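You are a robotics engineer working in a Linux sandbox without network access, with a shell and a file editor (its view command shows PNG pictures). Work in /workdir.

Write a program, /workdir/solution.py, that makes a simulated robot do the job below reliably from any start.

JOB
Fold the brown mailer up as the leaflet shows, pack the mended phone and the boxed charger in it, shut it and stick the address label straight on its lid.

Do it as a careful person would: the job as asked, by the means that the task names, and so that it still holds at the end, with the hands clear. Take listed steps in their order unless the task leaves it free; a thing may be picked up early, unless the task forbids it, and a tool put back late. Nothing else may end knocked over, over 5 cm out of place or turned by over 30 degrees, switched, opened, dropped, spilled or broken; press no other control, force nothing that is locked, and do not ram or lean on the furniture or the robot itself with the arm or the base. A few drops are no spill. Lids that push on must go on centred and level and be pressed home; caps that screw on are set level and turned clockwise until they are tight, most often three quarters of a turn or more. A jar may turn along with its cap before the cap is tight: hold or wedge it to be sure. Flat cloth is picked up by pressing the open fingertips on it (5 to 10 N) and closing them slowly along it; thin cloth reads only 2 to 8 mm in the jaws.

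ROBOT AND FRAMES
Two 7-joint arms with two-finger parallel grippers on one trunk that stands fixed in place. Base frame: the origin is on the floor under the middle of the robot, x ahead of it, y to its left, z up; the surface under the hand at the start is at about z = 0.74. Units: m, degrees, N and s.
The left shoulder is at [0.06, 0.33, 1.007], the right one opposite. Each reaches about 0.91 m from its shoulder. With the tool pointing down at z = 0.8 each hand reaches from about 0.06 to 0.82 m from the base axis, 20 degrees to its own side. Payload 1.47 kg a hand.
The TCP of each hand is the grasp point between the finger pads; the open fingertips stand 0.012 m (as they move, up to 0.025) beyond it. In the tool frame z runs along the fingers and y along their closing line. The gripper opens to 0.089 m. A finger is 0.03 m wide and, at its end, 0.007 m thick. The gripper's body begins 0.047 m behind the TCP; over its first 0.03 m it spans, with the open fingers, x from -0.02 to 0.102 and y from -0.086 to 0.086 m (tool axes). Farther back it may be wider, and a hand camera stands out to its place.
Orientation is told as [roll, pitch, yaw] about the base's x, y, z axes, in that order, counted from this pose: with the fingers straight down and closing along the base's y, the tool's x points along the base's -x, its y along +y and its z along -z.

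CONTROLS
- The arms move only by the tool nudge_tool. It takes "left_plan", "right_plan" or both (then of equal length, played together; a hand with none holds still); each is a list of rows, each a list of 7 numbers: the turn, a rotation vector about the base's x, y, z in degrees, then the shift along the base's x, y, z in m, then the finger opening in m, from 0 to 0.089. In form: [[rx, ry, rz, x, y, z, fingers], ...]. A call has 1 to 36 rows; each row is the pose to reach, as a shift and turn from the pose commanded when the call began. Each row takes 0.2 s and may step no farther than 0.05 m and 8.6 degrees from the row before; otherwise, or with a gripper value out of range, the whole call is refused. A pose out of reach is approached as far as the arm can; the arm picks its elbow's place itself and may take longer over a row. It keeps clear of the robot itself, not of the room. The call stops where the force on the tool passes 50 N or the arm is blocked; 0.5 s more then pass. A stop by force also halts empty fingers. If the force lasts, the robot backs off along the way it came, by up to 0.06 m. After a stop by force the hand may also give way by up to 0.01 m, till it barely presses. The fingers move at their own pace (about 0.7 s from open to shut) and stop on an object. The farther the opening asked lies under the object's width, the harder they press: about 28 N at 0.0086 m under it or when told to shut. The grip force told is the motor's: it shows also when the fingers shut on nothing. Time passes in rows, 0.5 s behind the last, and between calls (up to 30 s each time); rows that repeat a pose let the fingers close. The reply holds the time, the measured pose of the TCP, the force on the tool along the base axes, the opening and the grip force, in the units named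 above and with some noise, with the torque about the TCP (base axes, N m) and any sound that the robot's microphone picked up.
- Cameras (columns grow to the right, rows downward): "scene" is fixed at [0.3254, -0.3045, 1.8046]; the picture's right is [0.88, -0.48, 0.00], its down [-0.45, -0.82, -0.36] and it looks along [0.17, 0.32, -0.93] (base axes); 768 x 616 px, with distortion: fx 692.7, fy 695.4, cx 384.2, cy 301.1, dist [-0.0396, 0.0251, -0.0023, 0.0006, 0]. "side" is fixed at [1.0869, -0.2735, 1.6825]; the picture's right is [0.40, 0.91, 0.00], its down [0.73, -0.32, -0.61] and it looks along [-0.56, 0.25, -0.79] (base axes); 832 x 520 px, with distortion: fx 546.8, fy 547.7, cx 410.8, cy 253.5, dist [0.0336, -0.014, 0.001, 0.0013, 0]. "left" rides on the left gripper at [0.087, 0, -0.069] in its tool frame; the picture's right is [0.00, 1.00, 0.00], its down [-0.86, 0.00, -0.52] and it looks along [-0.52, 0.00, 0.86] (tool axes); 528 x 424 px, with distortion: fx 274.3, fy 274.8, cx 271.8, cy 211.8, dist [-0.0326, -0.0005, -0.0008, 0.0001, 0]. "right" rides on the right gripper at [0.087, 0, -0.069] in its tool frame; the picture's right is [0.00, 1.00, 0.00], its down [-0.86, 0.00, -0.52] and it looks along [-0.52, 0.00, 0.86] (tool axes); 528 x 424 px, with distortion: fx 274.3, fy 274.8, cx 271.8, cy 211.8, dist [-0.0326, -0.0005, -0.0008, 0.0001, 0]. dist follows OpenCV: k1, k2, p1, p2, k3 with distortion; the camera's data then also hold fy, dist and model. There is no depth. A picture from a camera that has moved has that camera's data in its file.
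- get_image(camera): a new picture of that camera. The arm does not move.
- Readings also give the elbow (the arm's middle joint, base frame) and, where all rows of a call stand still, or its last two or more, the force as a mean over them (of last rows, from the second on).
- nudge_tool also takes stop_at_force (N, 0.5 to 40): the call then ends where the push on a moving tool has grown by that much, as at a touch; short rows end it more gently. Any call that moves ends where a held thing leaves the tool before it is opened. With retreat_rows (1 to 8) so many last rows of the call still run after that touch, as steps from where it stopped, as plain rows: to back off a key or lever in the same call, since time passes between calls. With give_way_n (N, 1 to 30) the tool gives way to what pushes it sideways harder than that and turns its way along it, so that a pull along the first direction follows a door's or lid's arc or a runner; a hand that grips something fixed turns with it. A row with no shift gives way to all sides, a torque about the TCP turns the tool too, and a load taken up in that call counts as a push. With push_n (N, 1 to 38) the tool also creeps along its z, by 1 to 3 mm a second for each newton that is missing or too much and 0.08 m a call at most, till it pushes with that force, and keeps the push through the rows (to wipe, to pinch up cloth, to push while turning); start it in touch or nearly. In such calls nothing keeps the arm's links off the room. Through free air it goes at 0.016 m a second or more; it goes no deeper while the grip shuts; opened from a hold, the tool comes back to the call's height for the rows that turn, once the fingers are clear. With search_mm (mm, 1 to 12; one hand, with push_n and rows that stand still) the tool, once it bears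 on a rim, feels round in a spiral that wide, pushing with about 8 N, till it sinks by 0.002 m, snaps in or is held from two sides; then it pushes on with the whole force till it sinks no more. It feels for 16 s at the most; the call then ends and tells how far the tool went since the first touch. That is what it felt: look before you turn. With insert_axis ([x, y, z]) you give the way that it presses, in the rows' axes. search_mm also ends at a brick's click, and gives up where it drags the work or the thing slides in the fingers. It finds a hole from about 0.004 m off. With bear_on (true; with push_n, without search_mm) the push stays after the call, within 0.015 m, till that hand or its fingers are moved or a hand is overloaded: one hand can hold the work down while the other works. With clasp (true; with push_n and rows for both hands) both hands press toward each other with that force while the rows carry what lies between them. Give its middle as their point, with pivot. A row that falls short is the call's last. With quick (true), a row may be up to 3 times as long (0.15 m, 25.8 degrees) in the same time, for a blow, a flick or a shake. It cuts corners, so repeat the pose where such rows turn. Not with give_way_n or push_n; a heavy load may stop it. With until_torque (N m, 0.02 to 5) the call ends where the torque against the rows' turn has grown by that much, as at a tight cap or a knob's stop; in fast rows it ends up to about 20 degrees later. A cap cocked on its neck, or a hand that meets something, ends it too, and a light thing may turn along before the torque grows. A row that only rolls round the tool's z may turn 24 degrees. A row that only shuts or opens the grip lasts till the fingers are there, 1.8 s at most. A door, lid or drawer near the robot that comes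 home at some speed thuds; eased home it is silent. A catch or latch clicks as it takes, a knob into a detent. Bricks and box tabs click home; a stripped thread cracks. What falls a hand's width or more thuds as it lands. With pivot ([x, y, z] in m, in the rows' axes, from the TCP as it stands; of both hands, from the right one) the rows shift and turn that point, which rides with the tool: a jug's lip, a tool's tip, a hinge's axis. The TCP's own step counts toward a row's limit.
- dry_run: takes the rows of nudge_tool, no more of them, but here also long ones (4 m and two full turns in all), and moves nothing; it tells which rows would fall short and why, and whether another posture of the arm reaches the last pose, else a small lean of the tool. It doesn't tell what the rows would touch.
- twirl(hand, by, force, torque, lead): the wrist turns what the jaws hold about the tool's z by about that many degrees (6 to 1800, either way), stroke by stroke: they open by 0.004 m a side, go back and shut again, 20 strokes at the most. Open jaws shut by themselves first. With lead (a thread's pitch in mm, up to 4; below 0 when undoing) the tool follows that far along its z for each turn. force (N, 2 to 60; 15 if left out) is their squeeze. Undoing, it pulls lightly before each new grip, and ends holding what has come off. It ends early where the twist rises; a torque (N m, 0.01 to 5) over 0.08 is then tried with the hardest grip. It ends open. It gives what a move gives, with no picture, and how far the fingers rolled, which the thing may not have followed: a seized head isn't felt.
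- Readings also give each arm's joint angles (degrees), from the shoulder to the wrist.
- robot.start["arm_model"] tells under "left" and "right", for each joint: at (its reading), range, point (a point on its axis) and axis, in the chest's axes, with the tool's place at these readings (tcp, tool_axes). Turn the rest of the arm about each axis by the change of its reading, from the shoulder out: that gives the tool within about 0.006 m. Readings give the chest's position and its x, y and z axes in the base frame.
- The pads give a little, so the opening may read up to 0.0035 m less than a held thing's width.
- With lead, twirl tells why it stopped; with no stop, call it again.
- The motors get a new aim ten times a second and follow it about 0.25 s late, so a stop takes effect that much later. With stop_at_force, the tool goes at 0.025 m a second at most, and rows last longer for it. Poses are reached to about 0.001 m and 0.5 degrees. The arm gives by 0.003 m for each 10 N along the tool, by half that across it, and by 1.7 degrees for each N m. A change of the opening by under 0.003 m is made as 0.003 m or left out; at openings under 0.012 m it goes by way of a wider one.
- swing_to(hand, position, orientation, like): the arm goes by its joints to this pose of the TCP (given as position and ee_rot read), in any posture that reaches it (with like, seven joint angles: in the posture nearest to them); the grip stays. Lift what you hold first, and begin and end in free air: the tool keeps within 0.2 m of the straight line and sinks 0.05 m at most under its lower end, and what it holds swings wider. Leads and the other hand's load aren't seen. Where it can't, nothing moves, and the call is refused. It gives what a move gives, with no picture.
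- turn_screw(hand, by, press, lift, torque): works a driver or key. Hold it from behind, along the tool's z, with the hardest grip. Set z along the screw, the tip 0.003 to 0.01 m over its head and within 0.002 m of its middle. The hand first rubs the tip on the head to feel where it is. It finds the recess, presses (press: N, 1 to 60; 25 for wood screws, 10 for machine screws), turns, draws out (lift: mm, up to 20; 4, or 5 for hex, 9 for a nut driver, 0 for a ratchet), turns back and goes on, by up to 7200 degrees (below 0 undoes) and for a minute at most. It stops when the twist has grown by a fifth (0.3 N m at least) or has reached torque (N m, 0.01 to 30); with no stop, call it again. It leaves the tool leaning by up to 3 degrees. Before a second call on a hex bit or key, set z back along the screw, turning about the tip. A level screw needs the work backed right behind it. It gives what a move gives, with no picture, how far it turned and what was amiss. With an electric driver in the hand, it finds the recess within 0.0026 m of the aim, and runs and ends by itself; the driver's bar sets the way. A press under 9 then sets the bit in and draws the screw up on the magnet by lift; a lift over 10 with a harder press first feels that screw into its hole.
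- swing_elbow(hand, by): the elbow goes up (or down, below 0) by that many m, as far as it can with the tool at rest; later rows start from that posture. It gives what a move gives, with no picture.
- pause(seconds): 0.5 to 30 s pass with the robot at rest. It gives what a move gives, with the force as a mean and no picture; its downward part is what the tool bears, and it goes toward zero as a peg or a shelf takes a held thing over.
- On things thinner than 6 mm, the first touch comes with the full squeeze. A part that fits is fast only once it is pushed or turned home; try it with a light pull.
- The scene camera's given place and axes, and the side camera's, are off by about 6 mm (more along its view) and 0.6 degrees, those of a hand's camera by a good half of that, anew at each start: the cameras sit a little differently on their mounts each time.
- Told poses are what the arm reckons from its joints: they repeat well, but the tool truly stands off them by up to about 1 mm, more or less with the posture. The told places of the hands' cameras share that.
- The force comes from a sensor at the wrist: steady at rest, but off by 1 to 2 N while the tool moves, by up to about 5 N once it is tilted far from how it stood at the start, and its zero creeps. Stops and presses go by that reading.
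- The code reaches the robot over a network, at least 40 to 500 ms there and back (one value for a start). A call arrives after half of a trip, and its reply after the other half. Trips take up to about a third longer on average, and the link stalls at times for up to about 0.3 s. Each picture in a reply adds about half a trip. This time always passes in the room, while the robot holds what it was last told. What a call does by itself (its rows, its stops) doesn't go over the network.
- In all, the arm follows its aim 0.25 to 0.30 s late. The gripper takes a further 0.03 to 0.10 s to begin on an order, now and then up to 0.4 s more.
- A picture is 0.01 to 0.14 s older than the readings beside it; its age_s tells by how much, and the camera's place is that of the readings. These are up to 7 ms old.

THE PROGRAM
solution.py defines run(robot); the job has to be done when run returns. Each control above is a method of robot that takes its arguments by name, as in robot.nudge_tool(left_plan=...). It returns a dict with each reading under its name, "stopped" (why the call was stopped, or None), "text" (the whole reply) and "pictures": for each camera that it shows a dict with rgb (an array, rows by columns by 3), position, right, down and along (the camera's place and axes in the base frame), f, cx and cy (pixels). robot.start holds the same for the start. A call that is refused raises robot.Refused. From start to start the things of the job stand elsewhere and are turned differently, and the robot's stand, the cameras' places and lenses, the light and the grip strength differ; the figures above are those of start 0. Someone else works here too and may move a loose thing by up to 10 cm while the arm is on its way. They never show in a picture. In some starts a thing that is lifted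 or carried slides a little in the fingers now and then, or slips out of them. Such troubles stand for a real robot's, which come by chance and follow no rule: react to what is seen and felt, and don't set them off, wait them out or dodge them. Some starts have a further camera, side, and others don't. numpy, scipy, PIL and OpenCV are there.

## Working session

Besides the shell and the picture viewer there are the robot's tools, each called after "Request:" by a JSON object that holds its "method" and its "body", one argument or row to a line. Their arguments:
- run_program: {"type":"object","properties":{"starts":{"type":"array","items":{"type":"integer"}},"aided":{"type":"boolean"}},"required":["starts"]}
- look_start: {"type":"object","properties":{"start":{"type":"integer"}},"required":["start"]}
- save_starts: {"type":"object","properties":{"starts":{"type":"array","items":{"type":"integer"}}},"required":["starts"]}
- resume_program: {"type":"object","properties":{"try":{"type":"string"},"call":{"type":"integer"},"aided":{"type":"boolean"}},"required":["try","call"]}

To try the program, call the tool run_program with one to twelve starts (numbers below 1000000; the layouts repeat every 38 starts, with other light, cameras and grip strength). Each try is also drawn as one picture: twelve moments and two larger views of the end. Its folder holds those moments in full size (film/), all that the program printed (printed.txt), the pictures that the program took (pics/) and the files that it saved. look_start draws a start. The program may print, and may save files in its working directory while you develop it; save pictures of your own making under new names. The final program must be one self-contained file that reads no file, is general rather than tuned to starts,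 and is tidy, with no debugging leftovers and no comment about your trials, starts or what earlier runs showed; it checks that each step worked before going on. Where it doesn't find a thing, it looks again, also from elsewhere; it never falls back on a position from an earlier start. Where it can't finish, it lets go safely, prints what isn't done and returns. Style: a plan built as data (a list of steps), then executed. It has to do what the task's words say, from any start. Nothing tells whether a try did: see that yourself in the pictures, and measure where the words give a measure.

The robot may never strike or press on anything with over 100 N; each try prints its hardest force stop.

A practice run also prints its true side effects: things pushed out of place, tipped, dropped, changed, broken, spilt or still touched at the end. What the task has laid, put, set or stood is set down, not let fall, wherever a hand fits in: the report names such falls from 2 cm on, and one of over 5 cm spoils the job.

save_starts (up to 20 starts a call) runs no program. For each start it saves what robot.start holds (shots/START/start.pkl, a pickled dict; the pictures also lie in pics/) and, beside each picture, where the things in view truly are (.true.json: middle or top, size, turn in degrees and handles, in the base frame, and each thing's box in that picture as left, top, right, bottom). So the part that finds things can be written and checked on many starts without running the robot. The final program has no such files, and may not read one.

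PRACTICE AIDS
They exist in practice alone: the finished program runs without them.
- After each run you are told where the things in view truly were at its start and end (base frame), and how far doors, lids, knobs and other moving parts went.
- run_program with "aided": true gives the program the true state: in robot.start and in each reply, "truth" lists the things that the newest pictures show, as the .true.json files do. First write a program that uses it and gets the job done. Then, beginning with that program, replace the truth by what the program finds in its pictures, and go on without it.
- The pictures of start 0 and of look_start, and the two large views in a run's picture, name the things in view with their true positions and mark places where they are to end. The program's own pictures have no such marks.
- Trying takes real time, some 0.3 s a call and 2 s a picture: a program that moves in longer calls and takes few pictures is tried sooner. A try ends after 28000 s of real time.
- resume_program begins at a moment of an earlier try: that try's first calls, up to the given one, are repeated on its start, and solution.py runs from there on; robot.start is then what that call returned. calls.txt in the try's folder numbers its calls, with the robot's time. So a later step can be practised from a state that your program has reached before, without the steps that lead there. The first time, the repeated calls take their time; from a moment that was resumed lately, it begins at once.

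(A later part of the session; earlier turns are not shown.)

Request:
{"method": "run_program", "body": {
  "starts": [68,54,47,81],
  "aided": true
}}

```text
start 68: the program ran to its end; ended at 745 s after 534 calls; force stops 1, the hardest at 50 N; side effects: none; picture: runs/087_start68/film.png
truly, at the start (base frame, m): brown mailer middle [0.44, -0.139, 0.741], turned -102.0 degrees; mended phone middle [0.551, -0.405, 0.754], turned -11.0 degrees; brown mailer inside top [0.444, -0.14, 0.743], turned -102.0 degrees; boxed charger middle [0.528, -0.52, 0.756], turned -11.0 degrees; address label middle [0.438, 0.235, 0.815], turned -98.0 degrees; brown mailer right inner wall middle [0.399, -0.325, 0.741], turned to -0.0 degrees (shut 90.0, open 0.0); yellow job board middle [0.54, -0.459, 0.743], turned -11.0 degrees; brown mailer right wall top middle [0.406, -0.293, 0.741], turned to -0.0 degrees (shut 90.0, open 0.0); brown mailer right outer wall middle [0.413, -0.26, 0.741], turned to -0.0 degrees (shut 90.0, open 0.0); brown mailer right back ear middle [0.495, -0.266, 0.741], turned to 0.0 degrees (shut 90.0, open 0.0); brown mailer right lid wing middle [0.576, -0.276, 0.741], turned to 0.0 degrees (shut 90.0, open 0.0); brown mailer right front ear middle [0.337, -0.232, 0.741], turned to -0.0 degrees (shut 90.0, open 0.0); brown mailer left front ear middle [0.386, -0.012, 0.741], turned to -0.0 degrees (shut 90.0, open 0.0); brown mailer left wall top middle [0.474, 0.015, 0.741], turned to -0.0 degrees (shut 90.0, open 0.0); brown mailer left outer wall middle [0.467, -0.018, 0.741], turned to -0.0 degrees (shut 90.0, open 0.0); brown mailer left inner wall middle [0.481, 0.047, 0.741], turned to -0.0 degrees (shut 90.0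, open 0.0)
truly, at the end (base frame, m): brown mailer middle [0.5, -0.044, 0.741], turned -89.0 degrees; address label middle [0.502, -0.043, 0.802], turned -87.0 degrees; brown mailer right wall top middle [0.502, -0.134, 0.802], turned to 91.4 degrees (shut 90.0, open 0.0); brown mailer right outer wall middle [0.502, -0.137, 0.772], turned to 89.6 degrees (shut 90.0, open 0.0); brown mailer right lid wing middle [0.503, -0.125, 0.778], turned to 93.2 degrees (shut 90.0, open 0.0); brown mailer right inner wall middle [0.502, -0.13, 0.773], turned to 87.9 degrees (shut 90.0, open 0.0); brown mailer lid middle [0.5, -0.044, 0.8], turned to 91.5 degrees (shut 90.0, open 0.0); brown mailer left wall top middle [0.497, 0.046, 0.802], turned to 92.6 degrees (shut 90.0, open 0.0); label feeder middle [0.498, 0.227, 0.777], turned -98.0 degrees; brown mailer tuck flap middle [0.451, -0.045, 0.771], turned to 88.1 degrees (shut 90.0, open 0.0); brown mailer front wall middle [0.448, -0.045, 0.772], turned to 89.3 degrees (shut 90.0, open 0.0); brown mailer back wall middle [0.55, -0.043, 0.772], turned to 91.2 degrees (shut 90.0, open 0.0); brown mailer left outer wall middle [0.497, 0.05, 0.772], turned to 89.6 degrees (shut 90.0, open 0.0); brown mailer left lid wing middle [0.499, 0.037, 0.778], turned to 92.9 degrees (shut 90.0, open 0.0); brown mailer left inner wall middle [0.497, 0.042, 0.773], turned to 86.7 degrees (shut 90.0, open 0.0); yellow job board middle [0.54, -0.459, 0.743], turned -11.0 degrees
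truly, parts that move: brown mailer right inner wall turns from 90 (shut) to 0 (open) degrees: -0 at the start, -0 to 115.8 on the way, 87.9 at the end; brown mailer right wall top turns from 90 (shut) to 0 (open) degrees: -0 at the start, -0.2 to 99.2 on the way, 91.4 at the end; brown mailer right outer wall turns from 90 (shut) to 0 (open) degrees: -0 at the start, -0 to 90.4 on the way, 89.6 at the end; brown mailer right back ear turns from 90 (shut) to 0 (open) degrees: 0 at the start, -32.6 to 149.6 on the way, 89.4 at the end; brown mailer right lid wing turns from 90 (shut) to 0 (open) degrees: 0 at the start, 0 to 172 on the way, 93.2 at the end; brown mailer right front ear turns from 90 (shut) to 0 (open) degrees: -0 at the start, -5.6 to 151.2 on the way, 89.4 at the end; brown mailer left front ear turns from 90 (shut) to 0 (open) degrees: -0 at the start, -5.6 to 150.6 on the way, 89.4 at the end; brown mailer left wall top turns from 90 (shut) to 0 (open) degrees: -0 at the start, -2.1 to 94.9 on the way, 92.6 at the end
find the things: done
crease the back wall: stopped in row 14 (right hand): the force on the tool passed its limit at 50 N (the readings are from after the stop); the commanded pose is now the measured one
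crease the back wall: done
stand the back wall up: done
stand the front wall up: done
fold the right front ear in: done
fold the right back ear in: done
raise the right side: done
fold the left front ear in: done
fold the left back ear in: done
raise the left side: done
stand the long walls upright: done
roll the left wall down and lock it: done
roll the right wall down and lock it: done
set the box where there is room: done
fold the left wing: done
fold the right wing: done
fold the tuck flap: done
pack the phone: done
pack the charger: done
shut the lid: done
lay the label on the lid: done
The label lies 2 mm off the middle of the lid and 1.4 degrees askew.
press the label down: done

start 54: the program ran to its end; ended at 672 s after 488 calls; force stops 0; side effects: none; picture: runs/087_start54/film.png
truly, at the start (base frame, m): brown mailer middle [0.535, 0.082, 0.741], turned -62.0 degrees; mended phone middle [0.671, -0.34, 0.754], turned -110.0 degrees; brown mailer inside top [0.538, 0.084, 0.743], turned -62.0 degrees; boxed charger middle [0.562, -0.299, 0.756], turned -110.0 degrees; address label middle [0.439, 0.382, 0.815], turned -83.0 degrees; brown mailer left front ear middle [0.411, 0.145, 0.741], turned to -0.0 degrees (shut 90.0, open 0.0); brown mailer left wall top middle [0.462, 0.222, 0.741], turned to -0.0 degrees (shut 90.0, open 0.0); brown mailer left outer wall middle [0.477, 0.192, 0.741], turned to -0.0 degrees (shut 90.0, open 0.0); brown mailer left inner wall middle [0.446, 0.251, 0.741], turned to -0.0 degrees (shut 90.0, open 0.0); brown mailer left back ear middle [0.554, 0.219, 0.741], turned to 0.0 degrees (shut 90.0, open 0.0); brown mailer front wall middle [0.462, 0.044, 0.741], turned to 0.0 degrees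 (shut 90.0, open 0.0); label feeder middle [0.498, 0.389, 0.777], turned -83.0 degrees; brown mailer back wall middle [0.607, 0.12, 0.741], turned to -0.0 degrees (shut 90.0, open 0.0); brown mailer right front ear middle [0.515, -0.055, 0.741], turned to -0.0 degrees (shut 90.0, open 0.0); brown mailer left lid wing middle [0.63, 0.25, 0.741], turned to 0.0 degrees (shut 90.0, open 0.0); brown mailer right inner wall middle [0.623, -0.087, 0.741], turned to -0.0 degrees (shut 90.0, open 0.0)
truly, at the end (base frame, m): brown mailer middle [0.49, -0.025, 0.741], turned -88.0 degrees; mended phone middle [0.488, -0.024, 0.751], turned -179.0 degrees; brown mailer inside top [0.494, -0.025, 0.743], turned -88.0 degrees; boxed charger middle [0.491, -0.027, 0.769], turned -88.0 degrees; address label middle [0.439, 0.382, 0.815], turned -83.0 degrees; brown mailer left wall top middle [0.487, 0.065, 0.802], turned to 91.8 degrees (shut 90.0, open 0.0); brown mailer right wall top middle [0.494, -0.115, 0.802], turned to 91.3 degrees (shut 90.0, open 0.0); brown mailer left outer wall middle [0.486, 0.068, 0.772], turned to 89.6 degrees (shut 90.0, open 0.0); brown mailer left lid wing middle [0.488, 0.056, 0.778], turned to 92.9 degrees (shut 90.0, open 0.0); brown mailer right outer wall middle [0.494, -0.119, 0.772], turned to 89.5 degrees (shut 90.0, open 0.0); brown mailer right lid wing middle [0.495, -0.106, 0.778], turned to 92.9 degrees (shut 90.0, open 0.0); brown mailer left inner wall middle [0.487, 0.061, 0.773], turned to 87.5 degrees (shut 90.0, open 0.0); brown mailer right inner wall middle [0.494, -0.111, 0.773], turned to 88.0 degrees (shut 90.0, open 0.0); brown mailer lid middle [0.49, -0.025, 0.8], turned to 91.4 degrees (shut 90.0, open 0.0); yellow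 job board middle [0.62, -0.321, 0.743], turned -110.0 degrees; brown mailer front wall middle [0.438, -0.027, 0.772], turned to 89.2 degrees (shut 90.0, open 0.0)
truly, parts that move: brown mailer left front ear turns from 90 (shut) to 0 (open) degrees: -0 at the start, -7.1 to 167.3 on the way, 89.4 at the end; brown mailer left wall top turns from 90 (shut) to 0 (open) degrees: -0 at the start, -2.4 to 94.2 on the way, 91.8 at the end; brown mailer left outer wall turns from 90 (shut) to 0 (open) degrees: -0 at the start, -0 to 90.5 on the way, 89.6 at the end; brown mailer left inner wall turns from 90 (shut) to 0 (open) degrees: -0 at the start, -0 to 121.2 on the way, 87.5 at the end; brown mailer left back ear turns from 90 (shut) to 0 (open) degrees: 0 at the start, -30.1 to 148 on the way, 89.5 at the end; brown mailer front wall turns from 90 (shut) to 0 (open) degrees: 0 at the start, -0.2 to 138.3 on the way, 89.2 at the end; brown mailer back wall turns from 90 (shut) to 0 (open) degrees: -0 at the start, -0 to 147.8 on the way, 91.2 at the end; brown mailer right front ear turns from 90 (shut) to 0 (open) degrees: -0 at the start, -7.1 to 157.3 on the way, 89.4 at the end
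find the things: done
crease the back wall: done
stand the back wall up: done
stand the front wall up: done
fold the right front ear in: done
fold the right back ear in: done
raise the right side: done
fold the left front ear in: done
fold the left back ear in: done
raise the left side: done
stand the long walls upright: done
roll the left wall down and lock it: done
roll the right wall down and lock it: done
set the box where there is room: done
fold the left wing: done
fold the right wing: done
fold the tuck flap: done
pack the phone: done
pack the charger: done
shut the lid: done
lay the label on the lid: the label is not in sight
lay the label on the lid: the label is not in sight
lay the label on the lid: the label is not in sight
Not done: lay the label on the lid; press the label down

start 47: the program ran to its end; ended at 741 s after 525 calls; force stops 0; side effects: post label does not stay where it was left; picture: runs/087_start47/film.png
truly, at the start (base frame, m): brown mailer middle [0.434, 0.051, 0.741], turned -116.0 degrees; mended phone middle [0.481, -0.378, 0.754], turned 155.0 degrees; brown mailer inside top [0.438, 0.049, 0.743], turned -116.0 degrees; boxed charger middle [0.53, -0.271, 0.756], turned 155.0 degrees; address label middle [0.431, 0.402, 0.815], turned -108.0 degrees; yellow job board middle [0.504, -0.328, 0.743], turned 155.0 degrees; brown mailer left front ear middle [0.41, 0.187, 0.741], turned to -0.0 degrees (shut 90.0, open 0.0); brown mailer right lid wing middle [0.535, -0.114, 0.741], turned to 0.0 degrees (shut 90.0, open 0.0); brown mailer right back ear middle [0.458, -0.085, 0.741], turned to 0.0 degrees (shut 90.0, open 0.0); brown mailer left outer wall middle [0.488, 0.163, 0.741], turned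 to -0.0 degrees (shut 90.0, open 0.0); brown mailer right inner wall middle [0.351, -0.121, 0.741], turned to -0.0 degrees (shut 90.0, open 0.0); brown mailer left wall top middle [0.502, 0.193, 0.741], turned to -0.0 degrees (shut 90.0, open 0.0); brown mailer right wall top middle [0.366, -0.091, 0.741], turned to -0.0 degrees (shut 90.0, open 0.0); brown mailer left inner wall middle [0.517, 0.223, 0.741], turned to -0.0 degrees (shut 90.0, open 0.0); brown mailer front wall middle [0.36, 0.086, 0.741], turned to 0.0 degrees (shut 90.0, open 0.0); brown mailer right outer wall middle [0.38, -0.061, 0.741], turned to -0.0 degrees (shut 90.0, open 0.0)
truly, at the end (base frame, m): brown mailer middle [0.49, -0.024, 0.741], turned -89.0 degrees; mended phone middle [0.488, -0.024, 0.751], turned -178.0 degrees; boxed charger middle [0.49, -0.023, 0.769], turned 91.0 degrees; address label middle [0.455, 0.169, 0.949], turned -88.0 degrees; brown mailer right wall top middle [0.492, -0.114, 0.802], turned to 92.3 degrees (shut 90.0, open 0.0); brown mailer left wall top middle [0.487, 0.067, 0.802], turned to 92.1 degrees (shut 90.0, open 0.0); brown mailer right outer wall middle [0.492, -0.117, 0.772], turned to 89.6 degrees (shut 90.0, open 0.0); brown mailer left outer wall middle [0.487, 0.07, 0.772], turned to 89.6 degrees (shut 90.0, open 0.0); brown mailer right lid wing middle [0.493, -0.104, 0.778], turned to 93.8 degrees (shut 90.0, open 0.0); brown mailer left lid wing middle [0.489, 0.057, 0.778], turned to 93.7 degrees (shut 90.0, open 0.0); brown mailer right inner wall middle [0.492, -0.11, 0.773], turned to 87.1 degrees (shut 90.0, open 0.0); brown mailer left inner wall middle [0.487, 0.063, 0.773], turned to 87.3 degrees (shut 90.0, open 0.0); yellow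 job board middle [0.504, -0.328, 0.743], turned 155.0 degrees; brown mailer lid middle [0.49, -0.024, 0.8], turned to 91.4 degrees (shut 90.0, open 0.0); label feeder middle [0.488, 0.383, 0.777], turned -108.0 degrees; brown mailer front wall middle [0.438, -0.025, 0.772], turned to 89.2 degrees (shut 90.0, open 0.0)
truly, parts that move: brown mailer left front ear turns from 90 (shut) to 0 (open) degrees: -0 at the start, -9.6 to 153 on the way, 89.4 at the end; brown mailer right lid wing turns from 90 (shut) to 0 (open) degrees: 0 at the start, 0 to 172 on the way, 93.8 at the end; brown mailer right back ear turns from 90 (shut) to 0 (open) degrees: 0 at the start, -37 to 151.5 on the way, 89.5 at the end; brown mailer left outer wall turns from 90 (shut) to 0 (open) degrees: -0 at the start, -0 to 90.5 on the way, 89.6 at the end; brown mailer right inner wall turns from 90 (shut) to 0 (open) degrees: -0 at the start, -0 to 119.9 on the way, 87.1 at the end; brown mailer left wall top turns from 90 (shut) to 0 (open) degrees: -0 at the start, -0.4 to 95 on the way, 92.1 at the end; brown mailer right wall top turns from 90 (shut) to 0 (open) degrees: -0 at the start, -8 to 99.5 on the way, 92.3 at the end; brown mailer left inner wall turns from 90 (shut) to 0 (open) degrees: -0 at the start, -0 to 121.3 on the way, 87.3 at the end
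find the things: done
crease the back wall: done
stand the back wall up: done
stand the front wall up: done
fold the right front ear in: done
fold the right back ear in: done
raise the right side: done
fold the left front ear in: done
fold the left back ear in: done
raise the left side: done
stand the long walls upright: done
roll the left wall down and lock it: done
roll the right wall down and lock it: done
set the box where there is room: done
fold the left wing: done
fold the right wing: done
fold the tuck flap: done
pack the phone: done
pack the charger: done
shut the lid: done
lay the label on the lid: it found no way there; nothing moved
lay the label on the lid: the label is not in sight
lay the label on the lid: the label is not in sight
Not done: lay the label on the lid; press the label down

start 81: the program ran to its end; ended at 783 s after 460 calls; force stops 0; side effects: none; picture: runs/087_start81/film.png
truly, at the start (base frame, m): brown mailer middle [0.543, 0.072, 0.741], turned -89.0 degrees; mended phone middle [0.687, -0.282, 0.754], turned 139.0 degrees; brown mailer inside top [0.547, 0.072, 0.743], turned -89.0 degrees; boxed charger middle [0.764, -0.194, 0.756], turned 139.0 degrees; address label middle [0.672, 0.381, 0.815], turned -55.0 degrees; brown mailer left front ear middle [0.461, 0.183, 0.741], turned to -0.0 degrees (shut 90.0, open 0.0); brown mailer left wall top middle [0.541, 0.23, 0.741], turned to -0.0 degrees (shut 90.0, open 0.0); brown mailer left outer wall middle [0.541, 0.196, 0.741], turned to -0.0 degrees (shut 90.0, open 0.0); brown mailer left inner wall middle [0.54, 0.263, 0.741], turned to -0.0 degrees (shut 90.0, open 0.0); brown mailer front wall middle [0.461, 0.071, 0.741], turned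 to 0.0 degrees (shut 90.0, open 0.0); brown mailer left back ear middle [0.622, 0.185, 0.741], turned to 0.0 degrees (shut 90.0, open 0.0); brown mailer right inner wall middle [0.545, -0.119, 0.741], turned to -0.0 degrees (shut 90.0, open 0.0); brown mailer right front ear middle [0.463, -0.042, 0.741], turned to -0.0 degrees (shut 90.0, open 0.0); brown mailer right wall top middle [0.545, -0.086, 0.741], turned to -0.0 degrees (shut 90.0, open 0.0); brown mailer right outer wall middle [0.544, -0.052, 0.741], turned to -0.0 degrees (shut 90.0, open 0.0); brown mailer back wall middle [0.625, 0.073, 0.741], turned to -0.0 degrees (shut 90.0, open 0.0)
truly, at the end (base frame, m): brown mailer middle [0.491, -0.024, 0.741], turned -89.0 degrees; mended phone middle [0.49, -0.024, 0.751], turned -178.0 degrees; boxed charger middle [0.491, -0.024, 0.769], turned 91.0 degrees; address label middle [0.672, 0.381, 0.815], turned -55.0 degrees; brown mailer right wall top middle [0.492, -0.114, 0.802], turned to 92.0 degrees (shut 90.0, open 0.0); brown mailer left wall top middle [0.49, 0.067, 0.802], turned to 90.7 degrees (shut 90.0, open 0.0); brown mailer right outer wall middle [0.492, -0.117, 0.772], turned to 89.6 degrees (shut 90.0, open 0.0); brown mailer right lid wing middle [0.493, -0.103, 0.778], turned to 95.3 degrees (shut 90.0, open 0.0); brown mailer left outer wall middle [0.49, 0.07, 0.772], turned to 89.5 degrees (shut 90.0, open 0.0); brown mailer left lid wing middle [0.491, 0.057, 0.778], turned to 95.0 degrees (shut 90.0, open 0.0); brown mailer right inner wall middle [0.491, -0.11, 0.773], turned to 87.4 degrees (shut 90.0, open 0.0); brown mailer left inner wall middle [0.49, 0.063, 0.773], turned to 88.6 degrees (shut 90.0, open 0.0); brown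 mailer lid middle [0.491, -0.024, 0.8], turned to 91.5 degrees (shut 90.0, open 0.0); brown mailer front wall middle [0.439, -0.024, 0.772], turned to 89.2 degrees (shut 90.0, open 0.0); brown mailer tuck flap middle [0.442, -0.024, 0.771], turned to 88.1 degrees (shut 90.0, open 0.0); brown mailer back wall middle [0.542, -0.023, 0.772], turned to 91.2 degrees (shut 90.0, open 0.0)
truly, parts that move: brown mailer left front ear turns from 90 (shut) to 0 (open) degrees: -0 at the start, -15 to 162.8 on the way, 89.4 at the end; brown mailer left wall top turns from 90 (shut) to 0 (open) degrees: -0 at the start, -1.2 to 93 on the way, 90.7 at the end; brown mailer left outer wall turns from 90 (shut) to 0 (open) degrees: -0 at the start, -0 to 90.5 on the way, 89.5 at the end; brown mailer left inner wall turns from 90 (shut) to 0 (open) degrees: -0 at the start, -0 to 120.5 on the way, 88.6 at the end; brown mailer front wall turns from 90 (shut) to 0 (open) degrees: 0 at the start, -0.2 to 142.1 on the way, 89.2 at the end; brown mailer left back ear turns from 90 (shut) to 0 (open) degrees: 0 at the start, -29.3 to 147.2 on the way, 89.5 at the end; brown mailer right inner wall turns from 90 (shut) to 0 (open) degrees: -0 at the start, -0 to 119.9 on the way, 87.4 at the end; brown mailer right front ear turns from 90 (shut) to 0 (open) degrees: -0 at the start, -15 to 166.9 on the way, 89.4 at the end
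find the things: done
crease the back wall: done
stand the back wall up: done
stand the front wall up: done
fold the right front ear in: done
fold the right back ear in: done
raise the right side: done
fold the left front ear in: done
fold the left back ear in: done
raise the left side: done
stand the long walls upright: done
roll the left wall down and lock it: done
roll the right wall down and lock it: done
set the box where there is room: done
fold the left wing: done
fold the right wing: done
fold the tuck flap: done
pack the phone: done
pack the charger: done
shut the lid: done
lay the label on the lid: the label is not in sight
lay the label on the lid: the label is not in sight
lay the label on the lid: the label is not in sight
Not done: lay the label on the lid; press the label down
```

```bash
cd /workdir; for n in 54 47 81 68; do echo "#### $n"; sed -n '/== shut the lid/,$p' runs/087_start$n/log.txt | sed -E 's/ (F|B|lfe|rfe|lbe|rbe|lo|lt|li|ro|rt|ri)=[-0-9\/]+//g' | cut -c1-300; done
```

```text
#### 54
== shut the lid @431
 65  613s track [shut_lid] 436/441  493 -25 1.5 e(-0.3 -1.5 -0.2) lw=93 rw=93  | l -15 231 170 F-0 -0 0 o88.9 | r -25 -200 170 F0 1 0 o44.1
 66  639s track [] 517/527 423/473 409/472 339/433  490 -25 2.4 e(-0.8 -0.9 -0.0) lid=91 tuck=88 lw=93 rw=93  | l 91 168 136 F2 -0 2 o0.0 | r 0 -171 170 F0 1 0 o68.3
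== lay the label on the lid @448
 67  642s find [lay_label] s0.54 s0.36 s0.12 label None  true [0.439, 0.382, 0.815] y-83.0 t0 z[0.815, 0.816] 490 -25 2.4 e(-0.8 -0.9 -0.0) lid=91 tuck=88 lw=93 rw=93  | l 20 199 190 F-0 -1 -0 o0.0 | r 1 -171 170 F0 1 0 o68.3
 68  648s track [let_go] 404/410  490 -25 2.4 e(-0.4 -1.9 -0.1) lid=91 tuck=88 lw=93 rw=93  | l -11 200 199 F-0 -0 0 o0.0 | r -10 -200 199 F0 1 -0 o39.5
   AMISS the label is not in sight
== lay the label on the lid @459
 69  652s find [lay_label] s0.54 s0.35 s0.15 label None  true [0.439, 0.382, 0.815] y-83.0 t0 z[0.815, 0.816] 490 -25 2.4 e(-0.4 -1.8 -0.1) lid=91 tuck=88 lw=93 rw=93  | l 20 199 190 F-0 -0 0 o0.0 | r -10 -200 199 F0 1 0 o39.5
 70  658s track [let_go] 425/429  490 -25 2.4 e(-0.6 -1.7 -0.2) lid=91 tuck=88 lw=93 rw=93  | l -10 199 215 F-0 -0 0 o0.0 | r -11 -200 215 F0 1 0 o39.5
   AMISS the label is not in sight
== lay the label on the lid @470
 71  661s find [lay_label] s0.53 s0.36 s0.15 label None  true [0.439, 0.382, 0.815] y-83.0 t0 z[0.815, 0.816] 490 -25 2.4 e(-0.6 -1.7 -0.2) lid=91 tuck=88 lw=93 rw=93  | l 20 199 190 F-0 -0 0 o0.0 | r -10 -200 215 F0 1 0 o39.5
 72  667s track [let_go] 425/435  490 -25 2.4 e(-0.7 -1.8 -0.1) lid=91 tuck=88 lw=93 rw=93  | l -10 199 230 F-0 -0 -0 o0.0 | r -10 -200 230 F0 1 0 o39.5
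   AMISS the label is not in sight
 73  671s track [let_go] 493/513  490 -25 2.4 e(-0.6 -1.8 -0.2) lid=91 tuck=88 lw=93 rw=93  | l -10 200 230 F-0 0 0 o39.9 | r -11 -200 230 F0 1 0 o39.5
real 1971.7264103889465
#### 47
== shut the lid @450
 67  658s track [shut_lid] 431/441  492 -24 0.3 e(0.1 0.4 0.0) lw=94 rw=94  | l -21 229 170 F0 -1 -1 o88.7 | r -24 -200 170 F-0 0 0 o44.1
 68  686s track [] 499/517 399/462 449/470 357/496  490 -24 1.6 e(-0.5 0.7 -0.1) lid=91 tuck=88 lw=94 rw=94  | l 91 168 135 F1 0 -2 o0.0 | r -1 -172 170 F-0 0 0 o69.6
== lay the label on the lid @467
 69  689s find [lay_label] s0.49 s0.49 label [423.0, 380.0, -18.0] e(-1.3 -23.3 -0.3) true [0.431, 0.402, 0.815] y-108.0 t0 z[0.815, 0.816] 490 -24 1.5 e(-0.5 0.8 -0.1) lid=91 tuck=88 lw=94 rw=94  | l 20 200 190 F0 -1 -1 o0.0 | r -1 -172 170 F-0 0 0 o69.6
      style -10 50 [-35. -37.   0. 166.  54.  49.  -3.] [ 64.  16.   0. 131.  86. -38.  53.]  | l 20 200 190 F0 -1 -1 o0.0 | r 54 -191 173 F-0 0 -0 o0.0
 70  694s find [lay_label/peel_label] s0.75 s0.78 label [431.0, 403.0, -18.0] e(-0.3 0.6 0.1) true [0.431, 0.402, 0.815] y-108.0 t0 z[0.815, 0.816] 490 -24 1.0 e(-0.7 0.8 0.4) lid=91 tuck=88 lw=94 rw=94  | l -96 431 162 F0 -3 -1 o0.0 | r 54 -190 173 F-0 0 0 o0.0
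      style -10 40 [-44. -31.   0. 165.  67.  54. -23.] [ 64.  16.   0. 131.  86. -38.  53.]  | l -96 431 162 F0 -3 -1 o0.0 | r 54 -190 173 F-0 0 0 o0.0
 71  696s find [lay_label/peel_label] s0.74 s0.77 label [430.0, 403.0, -18.0] e(-1.1 0.7 0.0) true [0.431, 0.402, 0.815] y-108.0 t0 z[0.815, 0.816] 490 -24 1.0 e(-0.7 0.8 0.4) lid=91 tuck=88 rw=94  | l -87 453 162 F0 -3 -1 o0.0 | r 54 -191 173 F-0 0 0 o0.0
 72  708s find [lay_label/peel_label] s0.45 s0.22 s0.16 label None  true [0.402, 0.411, 0.899] y-107.0 t1 z[0.892, 0.905] 490 -24 1.0 e(-0.7 0.8 0.4) lid=91 tuck=88 rw=94  | l -87 453 161 F-0 -3 -1 o0.3 | r 54 -191 173 F-0 0 0 o0.0
   REFUSED swing_to it found no way there; nothing moved
 73  716s track [let_go] 365/372  490 -24 1.5 e(-0.2 0.5 -0.1) lid=91 tuck=88 lw=94 rw=94  | l -10 200 200 F0 -1 -1 o0.3 | r -10 -199 199 F0 0 -0 o40.0
   AMISS it found no way there; nothing moved
== lay the label on the lid @495
 74  720s find [lay_label] s0.69 s0.27 s0.14 label None  true [0.497, 0.177, 0.91] y-178.0 t90 z[0.879, 0.941] 490 -24 1.6 e(-0.2 0.4 -0.1) lid=91 lw=94 rw=94  | l 20 200 190 F0 -1 -0 o0.3 | r -10 -199 199 F0 0 0 o40.0
 75  726s track [let_go] 386/390  490 -24 1.5 e(-0.3 0.3 -0.2) lid=91 lw=94 rw=94  | l -10 200 215 F0 -1 -1 o0.3 | r -10 -200 215 F-0 0 -0 o40.0
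   AMISS the label is not in sight
== lay the label on the lid @506
 76  729s find [lay_label] s0.70 s0.26 s0.14 label None  true [0.497, 0.177, 0.911] y-179.0 t90 z[0.88, 0.941] 490 -24 1.6 e(-0.3 0.2 -0.2) lid=91 lw=94 rw=94  | l 21 200 190 F0 -1 -1 o0.3 | r -10 -200 215 F-0 0 0 o40.0
 77  736s track [let_go] 404/409  490 -24 1.5 e(-0.3 0.0 -0.1) lid=91 lw=94 rw=94  | l -9 200 230 F0 -1 -1 o0.3 | r -11 -200 230 F-0 -0 0 o40.0
   AMISS the label is not in sight
 78  741s track [let_go] 417/436  490 -24 1.5 e(-0.2 0.1 -0.2) lid=91 lw=94 rw=94  | l -10 200 230 F-0 -1 -1 o40.0 | r -9 -200 230 F-0 0 0 o40.0
real 2162.1905279159546
#### 81
== shut the lid @403
 60  706s track [shut_lid] 336/363  492 -24 -0.6 e(1.0 0.5 0.2) lid=-46 lw=95 rw=95  | l -22 229 170 F-0 0 1 o88.8 | r -24 -202 170 F0 -0 0 o43.9
 61  737s track [] 345/348 316/344 296/341 259/365  491 -24 0.6 e(0.6 1.2 -0.2) lid=92 tuck=88 lw=95 rw=95  | l 90 168 135 F-0 -0 0 o0.0 | r -1 -171 170 F0 -0 0 o69.9
== lay the label on the lid @420
 62  741s find [lay_label] s0.29 s0.03 s0.12 label None  true [0.672, 0.381, 0.815] y-55.0 t0 z[0.815, 0.816] 491 -24 0.6 e(0.6 1.2 -0.2) lid=92 tuck=88 lw=95 rw=95  | l 20 200 190 F-0 -0 0 o0.0 | r -1 -171 170 F0 -0 0 o69.9
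 63  750s track [let_go] 246/254  491 -24 0.6 e(-0.4 0.5 -0.2) lid=92 tuck=88 lw=95 rw=95  | l -9 201 200 F-0 -1 1 o0.0 | r -10 -199 200 F-0 0 0 o40.0
   AMISS the label is not in sight
== lay the label on the lid @431
 64  754s find [lay_label] s0.29 s0.03 s0.13 label None  true [0.672, 0.381, 0.815] y-55.0 t0 z[0.815, 0.816] 491 -24 0.6 e(-0.4 0.5 -0.2) lid=92 tuck=88 lw=95 rw=95  | l 20 200 191 F-0 -0 0 o0.0 | r -9 -199 200 F0 -0 0 o40.0
 65  762s track [let_go] 251/256  491 -24 0.6 e(-0.4 0.4 -0.2) lid=92 tuck=88 lw=95 rw=95  | l -9 200 215 F0 -0 1 o0.0 | r -10 -201 215 F0 -0 1 o40.0
   AMISS the label is not in sight
== lay the label on the lid @442
 66  767s find [lay_label] s0.28 s0.02 s0.13 label None  true [0.672, 0.381, 0.815] y-55.0 t0 z[0.815, 0.816] 491 -24 0.6 e(-0.4 0.4 -0.2) lid=92 tuck=88 lw=95 rw=95  | l 20 200 189 F-0 0 0 o0.0 | r -10 -201 215 F0 -0 0 o40.0
 67  775s track [let_go] 271/276  491 -24 0.6 e(-0.2 0.5 -0.2) lid=92 tuck=88 lw=95 rw=95  | l -10 201 230 F-0 -0 0 o0.0 | r -10 -200 230 F0 -0 0 o40.0
   AMISS the label is not in sight
 68  782s track [let_go] 279/285  491 -24 0.6 e(-0.2 0.4 -0.2) lid=92 tuck=88 lw=95 rw=95  | l -10 199 230 F-0 0 1 o40.0 | r -10 -200 230 F0 -0 0 o40.0
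real 2118.5826301574707
#### 68
== shut the lid @465
 69  641s track [shut_lid] 469/475  499 -46 0.6 e(0.3 0.8 0.1) lw=93 rw=93  | l -21 230 170 F-1 -1 -0 o88.8 | r -24 -201 169 F-0 0 0 o43.9
 70  668s track [] 539/564 442/506 477/510 373/488  497 -45 1.5 e(0.3 0.5 -0.1) lid=91 tuck=88 lw=93 rw=93  | l 89 168 136 F-3 2 -0 o0.0 | r 0 -172 170 F-0 0 1 o69.6
== lay the label on the lid @482
 71  671s find [lay_label] s0.81 s0.73 label [438.0, 235.0, -8.0] e(0.4 -0.1 -0.3) true [0.438, 0.235, 0.815] y-98.0 t0 z[0.815, 0.816] 497 -45 1.5 e(0.3 0.5 -0.1) lid=91 tuck=88 lw=93 rw=93  | l 20 200 190 F-1 -1 -0 o0.0 | r 0 -172 170 F-0 0 0 o69.6
      style 30 40 [ 60.   1.   0. 162. 100. -57.  47.] [ 64.  56.   0.  65. 125. -82.   9.]  | l 20 200 190 F-1 -1 0 o0.0 | r 54 -191 173 F-0 0 0 o0.0
 72  677s find [lay_label/peel_label] s0.72 s0.70 label [438.0, 236.0, -8.0] e(-0.5 1.3 -0.4) true [0.438, 0.235, 0.815] y-98.0 t0 z[0.815, 0.816] 497 -45 1.6 e(0.4 0.6 -0.1) lid=91 tuck=88 rw=93  | l -93 325 163 F1 -1 0 o0.0 | r 53 -191 172 F-0 -0 0 o0.0
 73  688s find [lay_label/peel_label] s0.55 s0.24 s0.13 label None  true [0.403, 0.24, 0.887] y-102.0 t42 z[0.868, 0.906] 497 -45 1.6 e(0.4 0.6 -0.1) lid=91 tuck=88 rw=93  | l -93 327 162 F1 -1 0 o0.5 | r 53 -191 172 F-0 0 0 o0.0
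 74  691s track [lay_label] 235/241  497 -45 1.6 e(0.4 1.6 -0.0) lid=91 tuck=88 lw=93 rw=93  | l -12 35 162 F2 -1 0 o0.5 | r 53 -192 172 F-0 0 0 o0.0
      near  | l -6 37 94 F1 -1 0 o0.5 | r 53 -192 172 F-0 -0 0 o0.0
      pressed  | l -14 37 71 F2 -1 -0 o0.5 | r 11 -23 65 F-4 -2 12 o0.0
 75  706s note [lay_label]  withdrawn label [0.5, -0.045, 0.804] y-87.0 t7 497 -45 1.2 e(-0.2 1.2 0.3) lid=92 tuck=88 lw=93 rw=93  | l -38 37 173 F1 -1 0 o13.9 | r 11 -23 65 F-4 -3 13 o0.0
 76  714s find [lay_label] s0.59 s0.17 s0.66 label [499.0, -44.0, 3.0] e(-1.1 1.3 -0.1) true [0.5, -0.045, 0.802] y-87.0 t3 z[0.801, 0.804] 497 -45 1.2 e(-0.2 1.2 0.3) lid=92 tuck=88 lw=93 rw=93  | l -10 201 201 F-1 -1 -0 o13.9 | r -10 -199 200 F-0 -0 0 o0.0
== press the label down @517
 77  744s track [press_label] 421/433  500 -44 1.4 e(-0.1 0.7 0.1) lid=92 tuck=88 lw=93 rw=93  | l -12 199 200 F-2 -1 0 o13.9 | r -3 -151 150 F-0 -0 0 o0.0
 78  744s find [press_label] s0.61 s0.17 s0.66 label [501.0, -43.0, 3.0] e(-0.8 0.5 -0.0) true [0.502, -0.043, 0.802] y-87.0 t3 z[0.801, 0.803] 500 -44 1.4 e(-0.1 0.7 0.1) lid=92 tuck=88 lw=93 rw=93  | l -12 199 200 F-2 -1 0 o13.9 | r -3 -151 150 F-0 -0 0 o0.0
real 2145.562346458435
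```

```bash
cd /workdir; for n in 68 54 47 81; do echo "#### $n"; sed -n '1,/== stand the back/p' runs/087_start$n/log.txt | cut -c1-260; grep "wing " runs/087_start$n/log.txt | sed -E 's/ (lfe|rfe|lbe|rbe|lo|lt|li|ro|rt|ri)=[-0-9\/]+//g' | cut -c1-220; done
```

```text
#### 68
== find the things @0
  3   21s survey [survey] 1424/1454 s0.56 s0.83 s0.65 s0.75 edge 280.5{'board': [541.0, -461.0, -11.0], 'feeder': [486.0, 229.0, -7.0], 'phone': [552.0, -404.0, 79.0], 'charger': [530.0, -518.0, -11.0]} 440 -139 -12.0 e(0.4 1.1 -0.4)  | l 27 342 220 F-0 0 -0 o
== crease the back wall @18
  4   37s track [crease_back_wall/drag_blank] 450/467  440 -139 -12.4 e(0.5 0.5 0.1)  | l -44 155 190 F-0 -0 -0 o0.0 | r 25 -157 190 F0 0 0 o0.0
  5   40s track [crease_back_wall/drag_blank] 219/236  440 -139 -12.4 e(0.4 0.9 0.1)  | l -15 98 45 F-0 -0 0 o0.0 | r 6 -100 45 F0 0 0 o0.0
      preload  | l -15 99 3 F-2 2 9 o0.0 | r 6 -100 3 F-5 -1 13 o0.0
   note[crease_back_wall/drag_blank]: ['stopped in row 14 (right hand): the force on the tool passed its limit at 50 N (the readings are from after the stop); the commanded pose is now the measured one']
  6   60s track [let_go] 62/480 64/489 83/516 52/520 314/493 501/508 500/507 500/507  407 -101 -5.9 e(0.4 0.6 -0.0)  | l 49 166 200 F0 0 -0 o40.1 | r 5 -231 200 F0 -0 0 o39.6
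   AMISS stopped in row 14 (right hand): the force on the tool passed its limit at 50 N (the readings are from after the stop); the commanded pose is now the measured one
== crease the back wall @40
  7   63s track [crease_back_wall/drag_blank] 419/439  407 -101 -5.9 e(0.4 0.5 0.1)  | l -26 158 190 F0 0 -0 o0.0 | r 6 -159 190 F0 0 0 o0.0
  8   66s track [crease_back_wall/drag_blank] 206/226  407 -101 -5.9 e(0.4 0.9 0.0)  | l -10 99 44 F0 0 0 o0.0 | r -0 -100 45 F0 -0 0 o0.0
      preload  | l -10 99 3 F-3 3 10 o0.0 | r 1 -100 3 F-4 -2 15 o0.0
      dragged blank  | l -79 142 3 F3 -0 7 o0.0 | r -46 -53 3 F2 -6 14 o0.0
  9   73s track [crease_back_wall/drag_blank] 164/167  368 -58 -0.6 e(0.3 1.0 0.1)  | l -30 108 45 F0 0 0 o0.0 | r -16 -91 45 F0 -0 0 o0.0
      preload  | l -5 100 3 F-4 3 13 o0.0 | r -4 -100 3 F-5 -3 14 o0.0
      dragged blank  | l -15 101 3 F3 1 9 o0.0 | r -11 -98 3 F4 -4 10 o0.0
 10   78s track [crease_back_wall/drag_blank] 151/162  361 -56 -0.3 e(-0.1 0.9 0.3)  | l -11 101 45 F-0 0 0 o0.0 | r -10 -99 45 F0 -0 -0 o0.0
 11   91s track [crease_back_wall] 138/143  362 -56 0.0 e(-0.2 1.2 -0.3)  | l -137 42 20 F1 1 0 o0.0 | r 93 -49 4 F-7 -3 20 o52.1
   note[crease_back_wall/lift]: ['stopped in row 3 (right hand): the held thing left the tool; the commanded pose is now the measured one']
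 12  113s track [] 277/300 280/300 287/302 211/304  364 -53 -1.0 e(-0.6 0.9 -0.4) B=34  | l -82 39 105 F0 2 0 o0.0 | r 42 -171 191 F0 0 0 o0.0
== stand the back wall up @82
== fold the left wing @353
 50  528s note [fold_wing]  wing 80 498 -45 -0.4 e(-0.3 1.7 0.4) F=91 B=91 lw=72  | l 42 101 109 F-2 4 0 o43.7 | r -51 -59 37 F-1 -0 8 o3.1
 51  530s note [fold_wing]  wing 120 498 -45 -0.7 e(-0.8 2.0 0.7) F=91 lw=118  | l 42 74 109 F-3 4 0 o43.2 | r -51 -59 37 F-1 -1 8 o3.1
 52  532s note [fold_wing]  wing pinched 499 -46 -0.9 e(-2.1 3.5 0.9) F=91 lw=172  | l 53 64 109 F-3 7 1 o6.0 | r -50 -60 37 F-1 -3 8 o3.1
== fold the right wing @376
 56  554s note [fold_wing]  wing 80 499 -45 0.6 e(-0.4 0.7 -0.4) F=91 lw=93 rw=77  | l -51 58 37 F-1 0 6 o3.1 | r 42 -101 110 F0 -2 -0 o43.7
 57  556s note [fold_wing]  wing 120 498 -45 0.0 e(0.0 0.8 0.2) F=91 lw=93 rw=118  | l -51 58 37 F-1 -0 6 o3.1 | r 42 -74 110 F0 -2 0 o43.9
 58  558s note [fold_wing]  wing pinched 500 -44 1.0 e(-1.9 -0.8 -0.8) F=91 lw=93 rw=172  | l -51 59 37 F-1 2 7 o3.1 | r 54 -64 109 F-1 -5 1 o6.5
#### 54
== find the things @0
  3   22s survey [survey] 1488/1528 s0.58 s0.74 s0.67 s0.76 edge 329.5{'board': [619.0, -322.0, -111.0], 'feeder': [486.0, 384.0, 6.0], 'phone': [672.0, -340.0, -20.0], 'charger': [562.0, -299.0, -110.0]} 535 82 28.0 e(-0.7 -1.2 -0.4)  | l 56 95 220 F-0 -0 -0 
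== crease the back wall @18
  4   36s track [crease_back_wall/drag_blank] 423/432  535 82 27.8 e(-0.7 -1.2 -0.2)  | l 65 146 190 F0 0 -0 o0.0 | r -83 -137 191 F0 0 0 o0.0
  5   39s track [crease_back_wall/drag_blank] 231/237  535 82 27.8 e(-0.5 -1.2 -0.1)  | l 19 98 45 F0 0 1 o0.0 | r -29 -95 45 F0 0 0 o0.0
      preload  | l 20 98 3 F-3 1 10 o0.0 | r -28 -96 3 F-2 -2 8 o0.0
      dragged blank  | l -111 39 3 F2 5 11 o0.0 | r -251 -101 3 F3 1 8 o0.0
  6   49s track [crease_back_wall/drag_blank] 189/193  434 -18 3.0 e(-0.4 -1.4 0.1)  | l -13 84 45 F0 0 0 o0.0 | r -84 -103 45 F0 0 0 o0.0
  7   52s track [crease_back_wall/drag_blank] 176/177  434 -18 3.1 e(-0.4 -1.7 -0.0)  | l -2 101 45 F0 0 -0 o0.0 | r -8 -100 45 F0 0 1 o0.0
      preload  | l -2 101 3 F-4 3 12 o0.0 | r -7 -100 3 F-4 -2 12 o0.0
      dragged blank  | l -23 101 3 F3 2 8 o0.0 | r -41 -97 3 F3 -1 8 o0.0
  8   58s track [crease_back_wall/drag_blank] 170/171  414 -19 0.9 e(-0.3 -1.2 0.1)  | l -11 101 46 F-0 -0 0 o0.0 | r -22 -99 46 F-0 0 -0 o0.0
      preload  | l -3 100 3 F-3 4 13 o0.0 | r -5 -100 3 F-5 -3 14 o0.0
      dragged blank  | l -5 100 3 F3 2 10 o0.0 | r -12 -99 3 F4 -2 10 o0.0
  9   63s track [crease_back_wall/drag_blank] 170/171  410 -19 0.4 e(-0.3 -1.2 0.2)  | l -7 101 45 F0 -0 0 o0.0 | r -13 -100 45 F0 0 0 o0.0
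 10   77s track [crease_back_wall] 117/119  412 -19 1.0 e(-0.4 -0.8 -0.4)  | l -137 43 19 F3 2 -1 o0.0 | r 93 -49 5 F-8 -3 21 o52.5
   note[crease_back_wall/lift]: ['stopped in row 3 (right hand): the held thing left the tool; the commanded pose is now the measured one']
 11   98s track [] 256/263 255/263 255/263 161/267  413 -15 -1.0 e(-0.8 -1.0 -0.0) B=35  | l -82 38 105 F2 1 -2 o0.0 | r 43 -173 190 F0 0 0 o0.0
== stand the back wall up @70
== fold the left wing @319
 46  491s note [fold_wing]  wing 80 497 -24 0.0 e(-0.4 0.2 0.2) F=91 lw=72  | l 42 102 109 F2 1 2 o44.1 | r -51 -59 37 F-1 -1 7 o2.8
 47  492s note [fold_wing]  wing 120 498 -24 0.0 e(-1.2 0.4 0.3) F=91 lw=120  | l 42 74 110 F1 1 3 o44.1 | r -51 -59 37 F-0 -0 7 o3.2
 48  495s note [fold_wing]  wing pinched 498 -24 -0.3 e(-1.7 0.7 0.6) F=91 lw=172  | l 53 62 109 F-0 2 4 o6.3 | r -50 -59 37 F0 -1 7 o3.2
== fold the right wing @342
 52  519s note [fold_wing]  wing 80 495 -25 0.3 e(-1.0 -1.3 -0.1) F=91 lw=93 rw=76  | l -50 59 37 F-1 0 8 o2.8 | r 42 -101 109 F-1 -2 0 o43.0
 53  520s note [fold_wing]  wing 120 495 -24 0.0 e(-1.2 -1.5 0.2) F=91 lw=93 rw=116  | l -50 59 37 F-0 0 7 o3.2 | r 42 -73 109 F-1 -1 0 o43.7
 54  523s note [fold_wing]  wing pinched 496 -24 1.0 e(-2.5 -2.1 -0.8) F=90 lw=93 rw=172  | l -50 60 37 F-1 2 8 o3.2 | r 53 -63 109 F-1 -4 0 o6.3
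#### 47
== find the things @0
  3   23s survey [survey] 1482/1533 s0.62 s0.74 s0.79 s0.80 edge 280.5{'board': [504.0, -329.0, 155.0], 'feeder': [475.0, 388.0, -17.0], 'phone': [481.0, -378.0, 245.0], 'charger': [530.0, -272.0, 155.0]} 434 51 -26.0 e(-0.0 0.2 0.4)  | l 36 171 220 F-0 -0 -0 
== crease the back wall @18
  4   38s track [crease_back_wall/drag_blank] 435/451  434 51 -25.5 e(-0.3 -0.0 -0.1)  | l -78 140 189 F0 -0 0 o0.0 | r 59 -149 190 F0 0 -0 o0.0
  5   40s track [crease_back_wall/drag_blank] 236/253  434 51 -25.5 e(-0.6 0.1 -0.1)  | l -27 96 45 F0 -0 -0 o0.0 | r 17 -99 45 F0 0 0 o0.0
      preload  | l -26 96 3 F-4 2 11 o0.0 | r 18 -98 3 F-4 -3 11 o0.0
      dragged blank  | l -110 -38 3 F3 4 11 o0.0 | r 22 -184 3 F0 2 9 o0.0
  6   50s track [crease_back_wall/drag_blank] 170/183  372 -14 -5.2 e(-0.2 0.0 0.2)  | l -63 73 45 F0 0 -0 o0.0 | r 9 -113 45 F0 0 -0 o0.0
      preload  | l -8 100 3 F-3 4 12 o0.0 | r 0 -100 3 F-4 -4 13 o0.0
      dragged blank  | l -30 89 3 F4 4 11 o0.0 | r -1 -106 3 F1 1 10 o0.0
  7   56s track [crease_back_wall/drag_blank] 160/162  364 -19 -2.2 e(-0.3 0.8 -0.0)  | l -24 96 45 F0 0 -0 o0.0 | r -3 -104 45 F0 0 -0 o0.0
      preload  | l -6 99 3 F-3 2 12 o0.0 | r -2 -100 3 F-4 -3 14 o0.0
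      dragged blank  | l -16 95 3 F4 2 8 o0.0 | r -2 -100 3 F-0 1 10 o0.0
  8   62s track [crease_back_wall/drag_blank] 154/161  362 -20 -1.0 e(0.1 0.9 0.0)  | l -16 98 45 F0 -0 -0 o0.0 | r -6 -101 45 F-0 0 -0 o0.0
  9   76s track [crease_back_wall] 147/152  363 -20 -1.0 e(-0.4 0.5 0.1)  | l -137 44 19 F-0 -2 0 o0.0 | r 92 -49 5 F-7 -3 21 o51.9
   note[crease_back_wall/lift]: ['stopped in row 3 (right hand): the held thing left the tool; the commanded pose is now the measured one']
 10   98s track [] 324/338 323/337 322/336 228/346  365 -17 -2.0 e(-1.0 -0.2 0.0) B=35  | l -82 40 104 F-1 -2 1 o0.0 | r 43 -172 189 F0 0 -0 o0.0
== stand the back wall up @66
== fold the left wing @338
 48  533s note [fold_wing]  wing 80 497 -24 0.4 e(-0.6 -0.4 -0.2) F=91 B=91 lw=77  | l 42 101 110 F3 1 -2 o44.1 | r -50 -57 37 F-1 -1 7 o2.9
 49  534s note [fold_wing]  wing 120 497 -24 0.0 e(-1.2 0.0 0.2) F=91 lw=121  | l 42 73 109 F2 2 -2 o43.5 | r -50 -57 36 F-1 -1 7 o3.2
 50  537s note [fold_wing]  wing pinched 498 -26 -0.6 e(-2.2 1.6 0.8) F=91 lw=172  | l 53 63 110 F1 5 -1 o6.4 | r -50 -59 37 F-0 -3 8 o3.2
== fold the right wing @361
 54  562s note [fold_wing]  wing 80 492 -26 0.3 e(-0.3 2.0 -0.0) F=91 lw=94 rw=82  | l -50 57 37 F-1 -0 7 o2.9 | r 42 -100 109 F1 -2 0 o43.5
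 55  564s note [fold_wing]  wing 120 493 -25 1.0 e(-0.9 1.5 -0.7) F=91 lw=94 rw=121  | l -50 57 37 F-0 -1 7 o3.2 | r 42 -74 109 F0 -2 0 o43.5
 56  566s note [fold_wing]  wing pinched 494 -24 1.0 e(-2.0 0.2 -0.7) F=91 lw=94 rw=172  | l -50 58 38 F0 2 7 o3.2 | r 54 -63 110 F-0 -6 2 o6.7
#### 81
== find the things @0
  3   27s survey [survey] 1202/1234 s0.61 s0.74 s0.75 s0.81 edge 430.5{'board': [726.0, -240.0, 139.0], 'feeder': [712.0, 409.0, 35.0], 'phone': [688.0, -282.0, 229.0], 'charger': [765.0, -194.0, 139.0]} 543 72 0.8 e(0.6 0.3 -0.2)  | l -2 118 219 F-0 -0 -0 o88
== crease the back wall @18
  4   43s track [crease_back_wall/drag_blank] 341/347  543 72 0.9 e(0.5 0.0 -0.2)  | l -8 160 189 F-0 -0 0 o0.0 | r -11 -160 190 F0 0 -0 o0.0
  5   46s track [crease_back_wall/drag_blank] 194/194  543 72 0.9 e(0.4 0.1 -0.3)  | l -5 100 45 F0 0 0 o0.0 | r -6 -100 44 F0 0 -0 o0.0
      preload  | l -4 100 2 F-4 0 10 o0.0 | r -5 -100 3 F-2 -1 9 o0.0
      dragged blank  | l -42 -3 2 F2 4 11 o0.0 | r -44 -201 3 F1 2 7 o0.0
  6   56s track [crease_back_wall/drag_blank] 175/176  519 -12 -0.3 e(0.4 0.3 -0.1)  | l -20 79 45 F0 -0 -0 o0.0 | r -20 -121 45 F0 0 -0 o0.0
      preload  | l -5 100 2 F-2 2 8 o0.0 | r -4 -99 3 F-3 -2 9 o0.0
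      dragged blank  | l -15 91 2 F2 3 9 o0.0 | r -13 -108 3 F2 1 6 o0.0
  7   64s track [crease_back_wall/drag_blank] 171/171  511 -19 -0.3 e(0.5 0.1 0.1)  | l -12 97 45 F0 -0 0 o0.0 | r -10 -102 45 F0 0 -0 o0.0
  8   80s track [crease_back_wall] 128/135  514 -19 0.0 e(0.3 0.4 -0.2)  | l -137 42 20 F0 -0 1 o0.0 | r 92 -49 5 F-7 -2 20 o52.0
   note[crease_back_wall/lift]: ['stopped in row 3 (right hand): the held thing left the tool; the commanded pose is now the measured one']
  9  105s track [] 259/271 260/271 263/273 162/278  514 -17 -1.0 e(-0.9 0.1 -0.3) B=35  | l -80 40 104 F-0 0 0 o0.0 | r 43 -171 191 F0 -1 -0 o0.0
== stand the back wall up @60
== fold the left wing @291
 41  554s note [fold_wing]  wing 80 494 -24 -0.6 e(0.6 0.8 0.0) F=91 B=91 lid=4 lw=71  | l 42 101 109 F0 2 0 o43.9 | r -51 -58 37 F-1 -2 8 o2.8
 42  556s note [fold_wing]  wing 120 495 -25 -0.6 e(-0.0 0.9 0.0) F=91 B=91 lw=123  | l 42 74 110 F-0 1 1 o43.7 | r -51 -58 37 F-1 -2 8 o3.2
 43  559s note [fold_wing]  wing pinched 496 -26 -1.2 e(-1.2 2.3 0.6) F=91 B=90 lw=172  | l 53 63 110 F-2 5 2 o6.4 | r -50 -59 37 F0 -3 7 o3.2
== fold the right wing @314
 47  589s note [fold_wing]  wing 80 493 -25 -0.0 e(-0.5 -0.0 -0.4) F=91 lw=95 rw=77  | l -52 59 37 F-1 0 7 o3.2 | r 42 -101 109 F-0 -3 -1 o43.9
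 48  592s note [fold_wing]  wing 120 493 -25 0.0 e(-0.5 -0.2 -0.4) F=91 lw=95 rw=119  | l -52 59 37 F-1 1 7 o3.2 | r 42 -74 109 F-0 -3 -1 o43.7
 49  594s note [fold_wing]  wing pinched 494 -23 1.0 e(-2.0 -2.1 -1.4) F=90 lw=95 rw=172  | l -51 61 37 F0 2 8 o3.2 | r 54 -64 110 F-1 -7 1 o6.4
```

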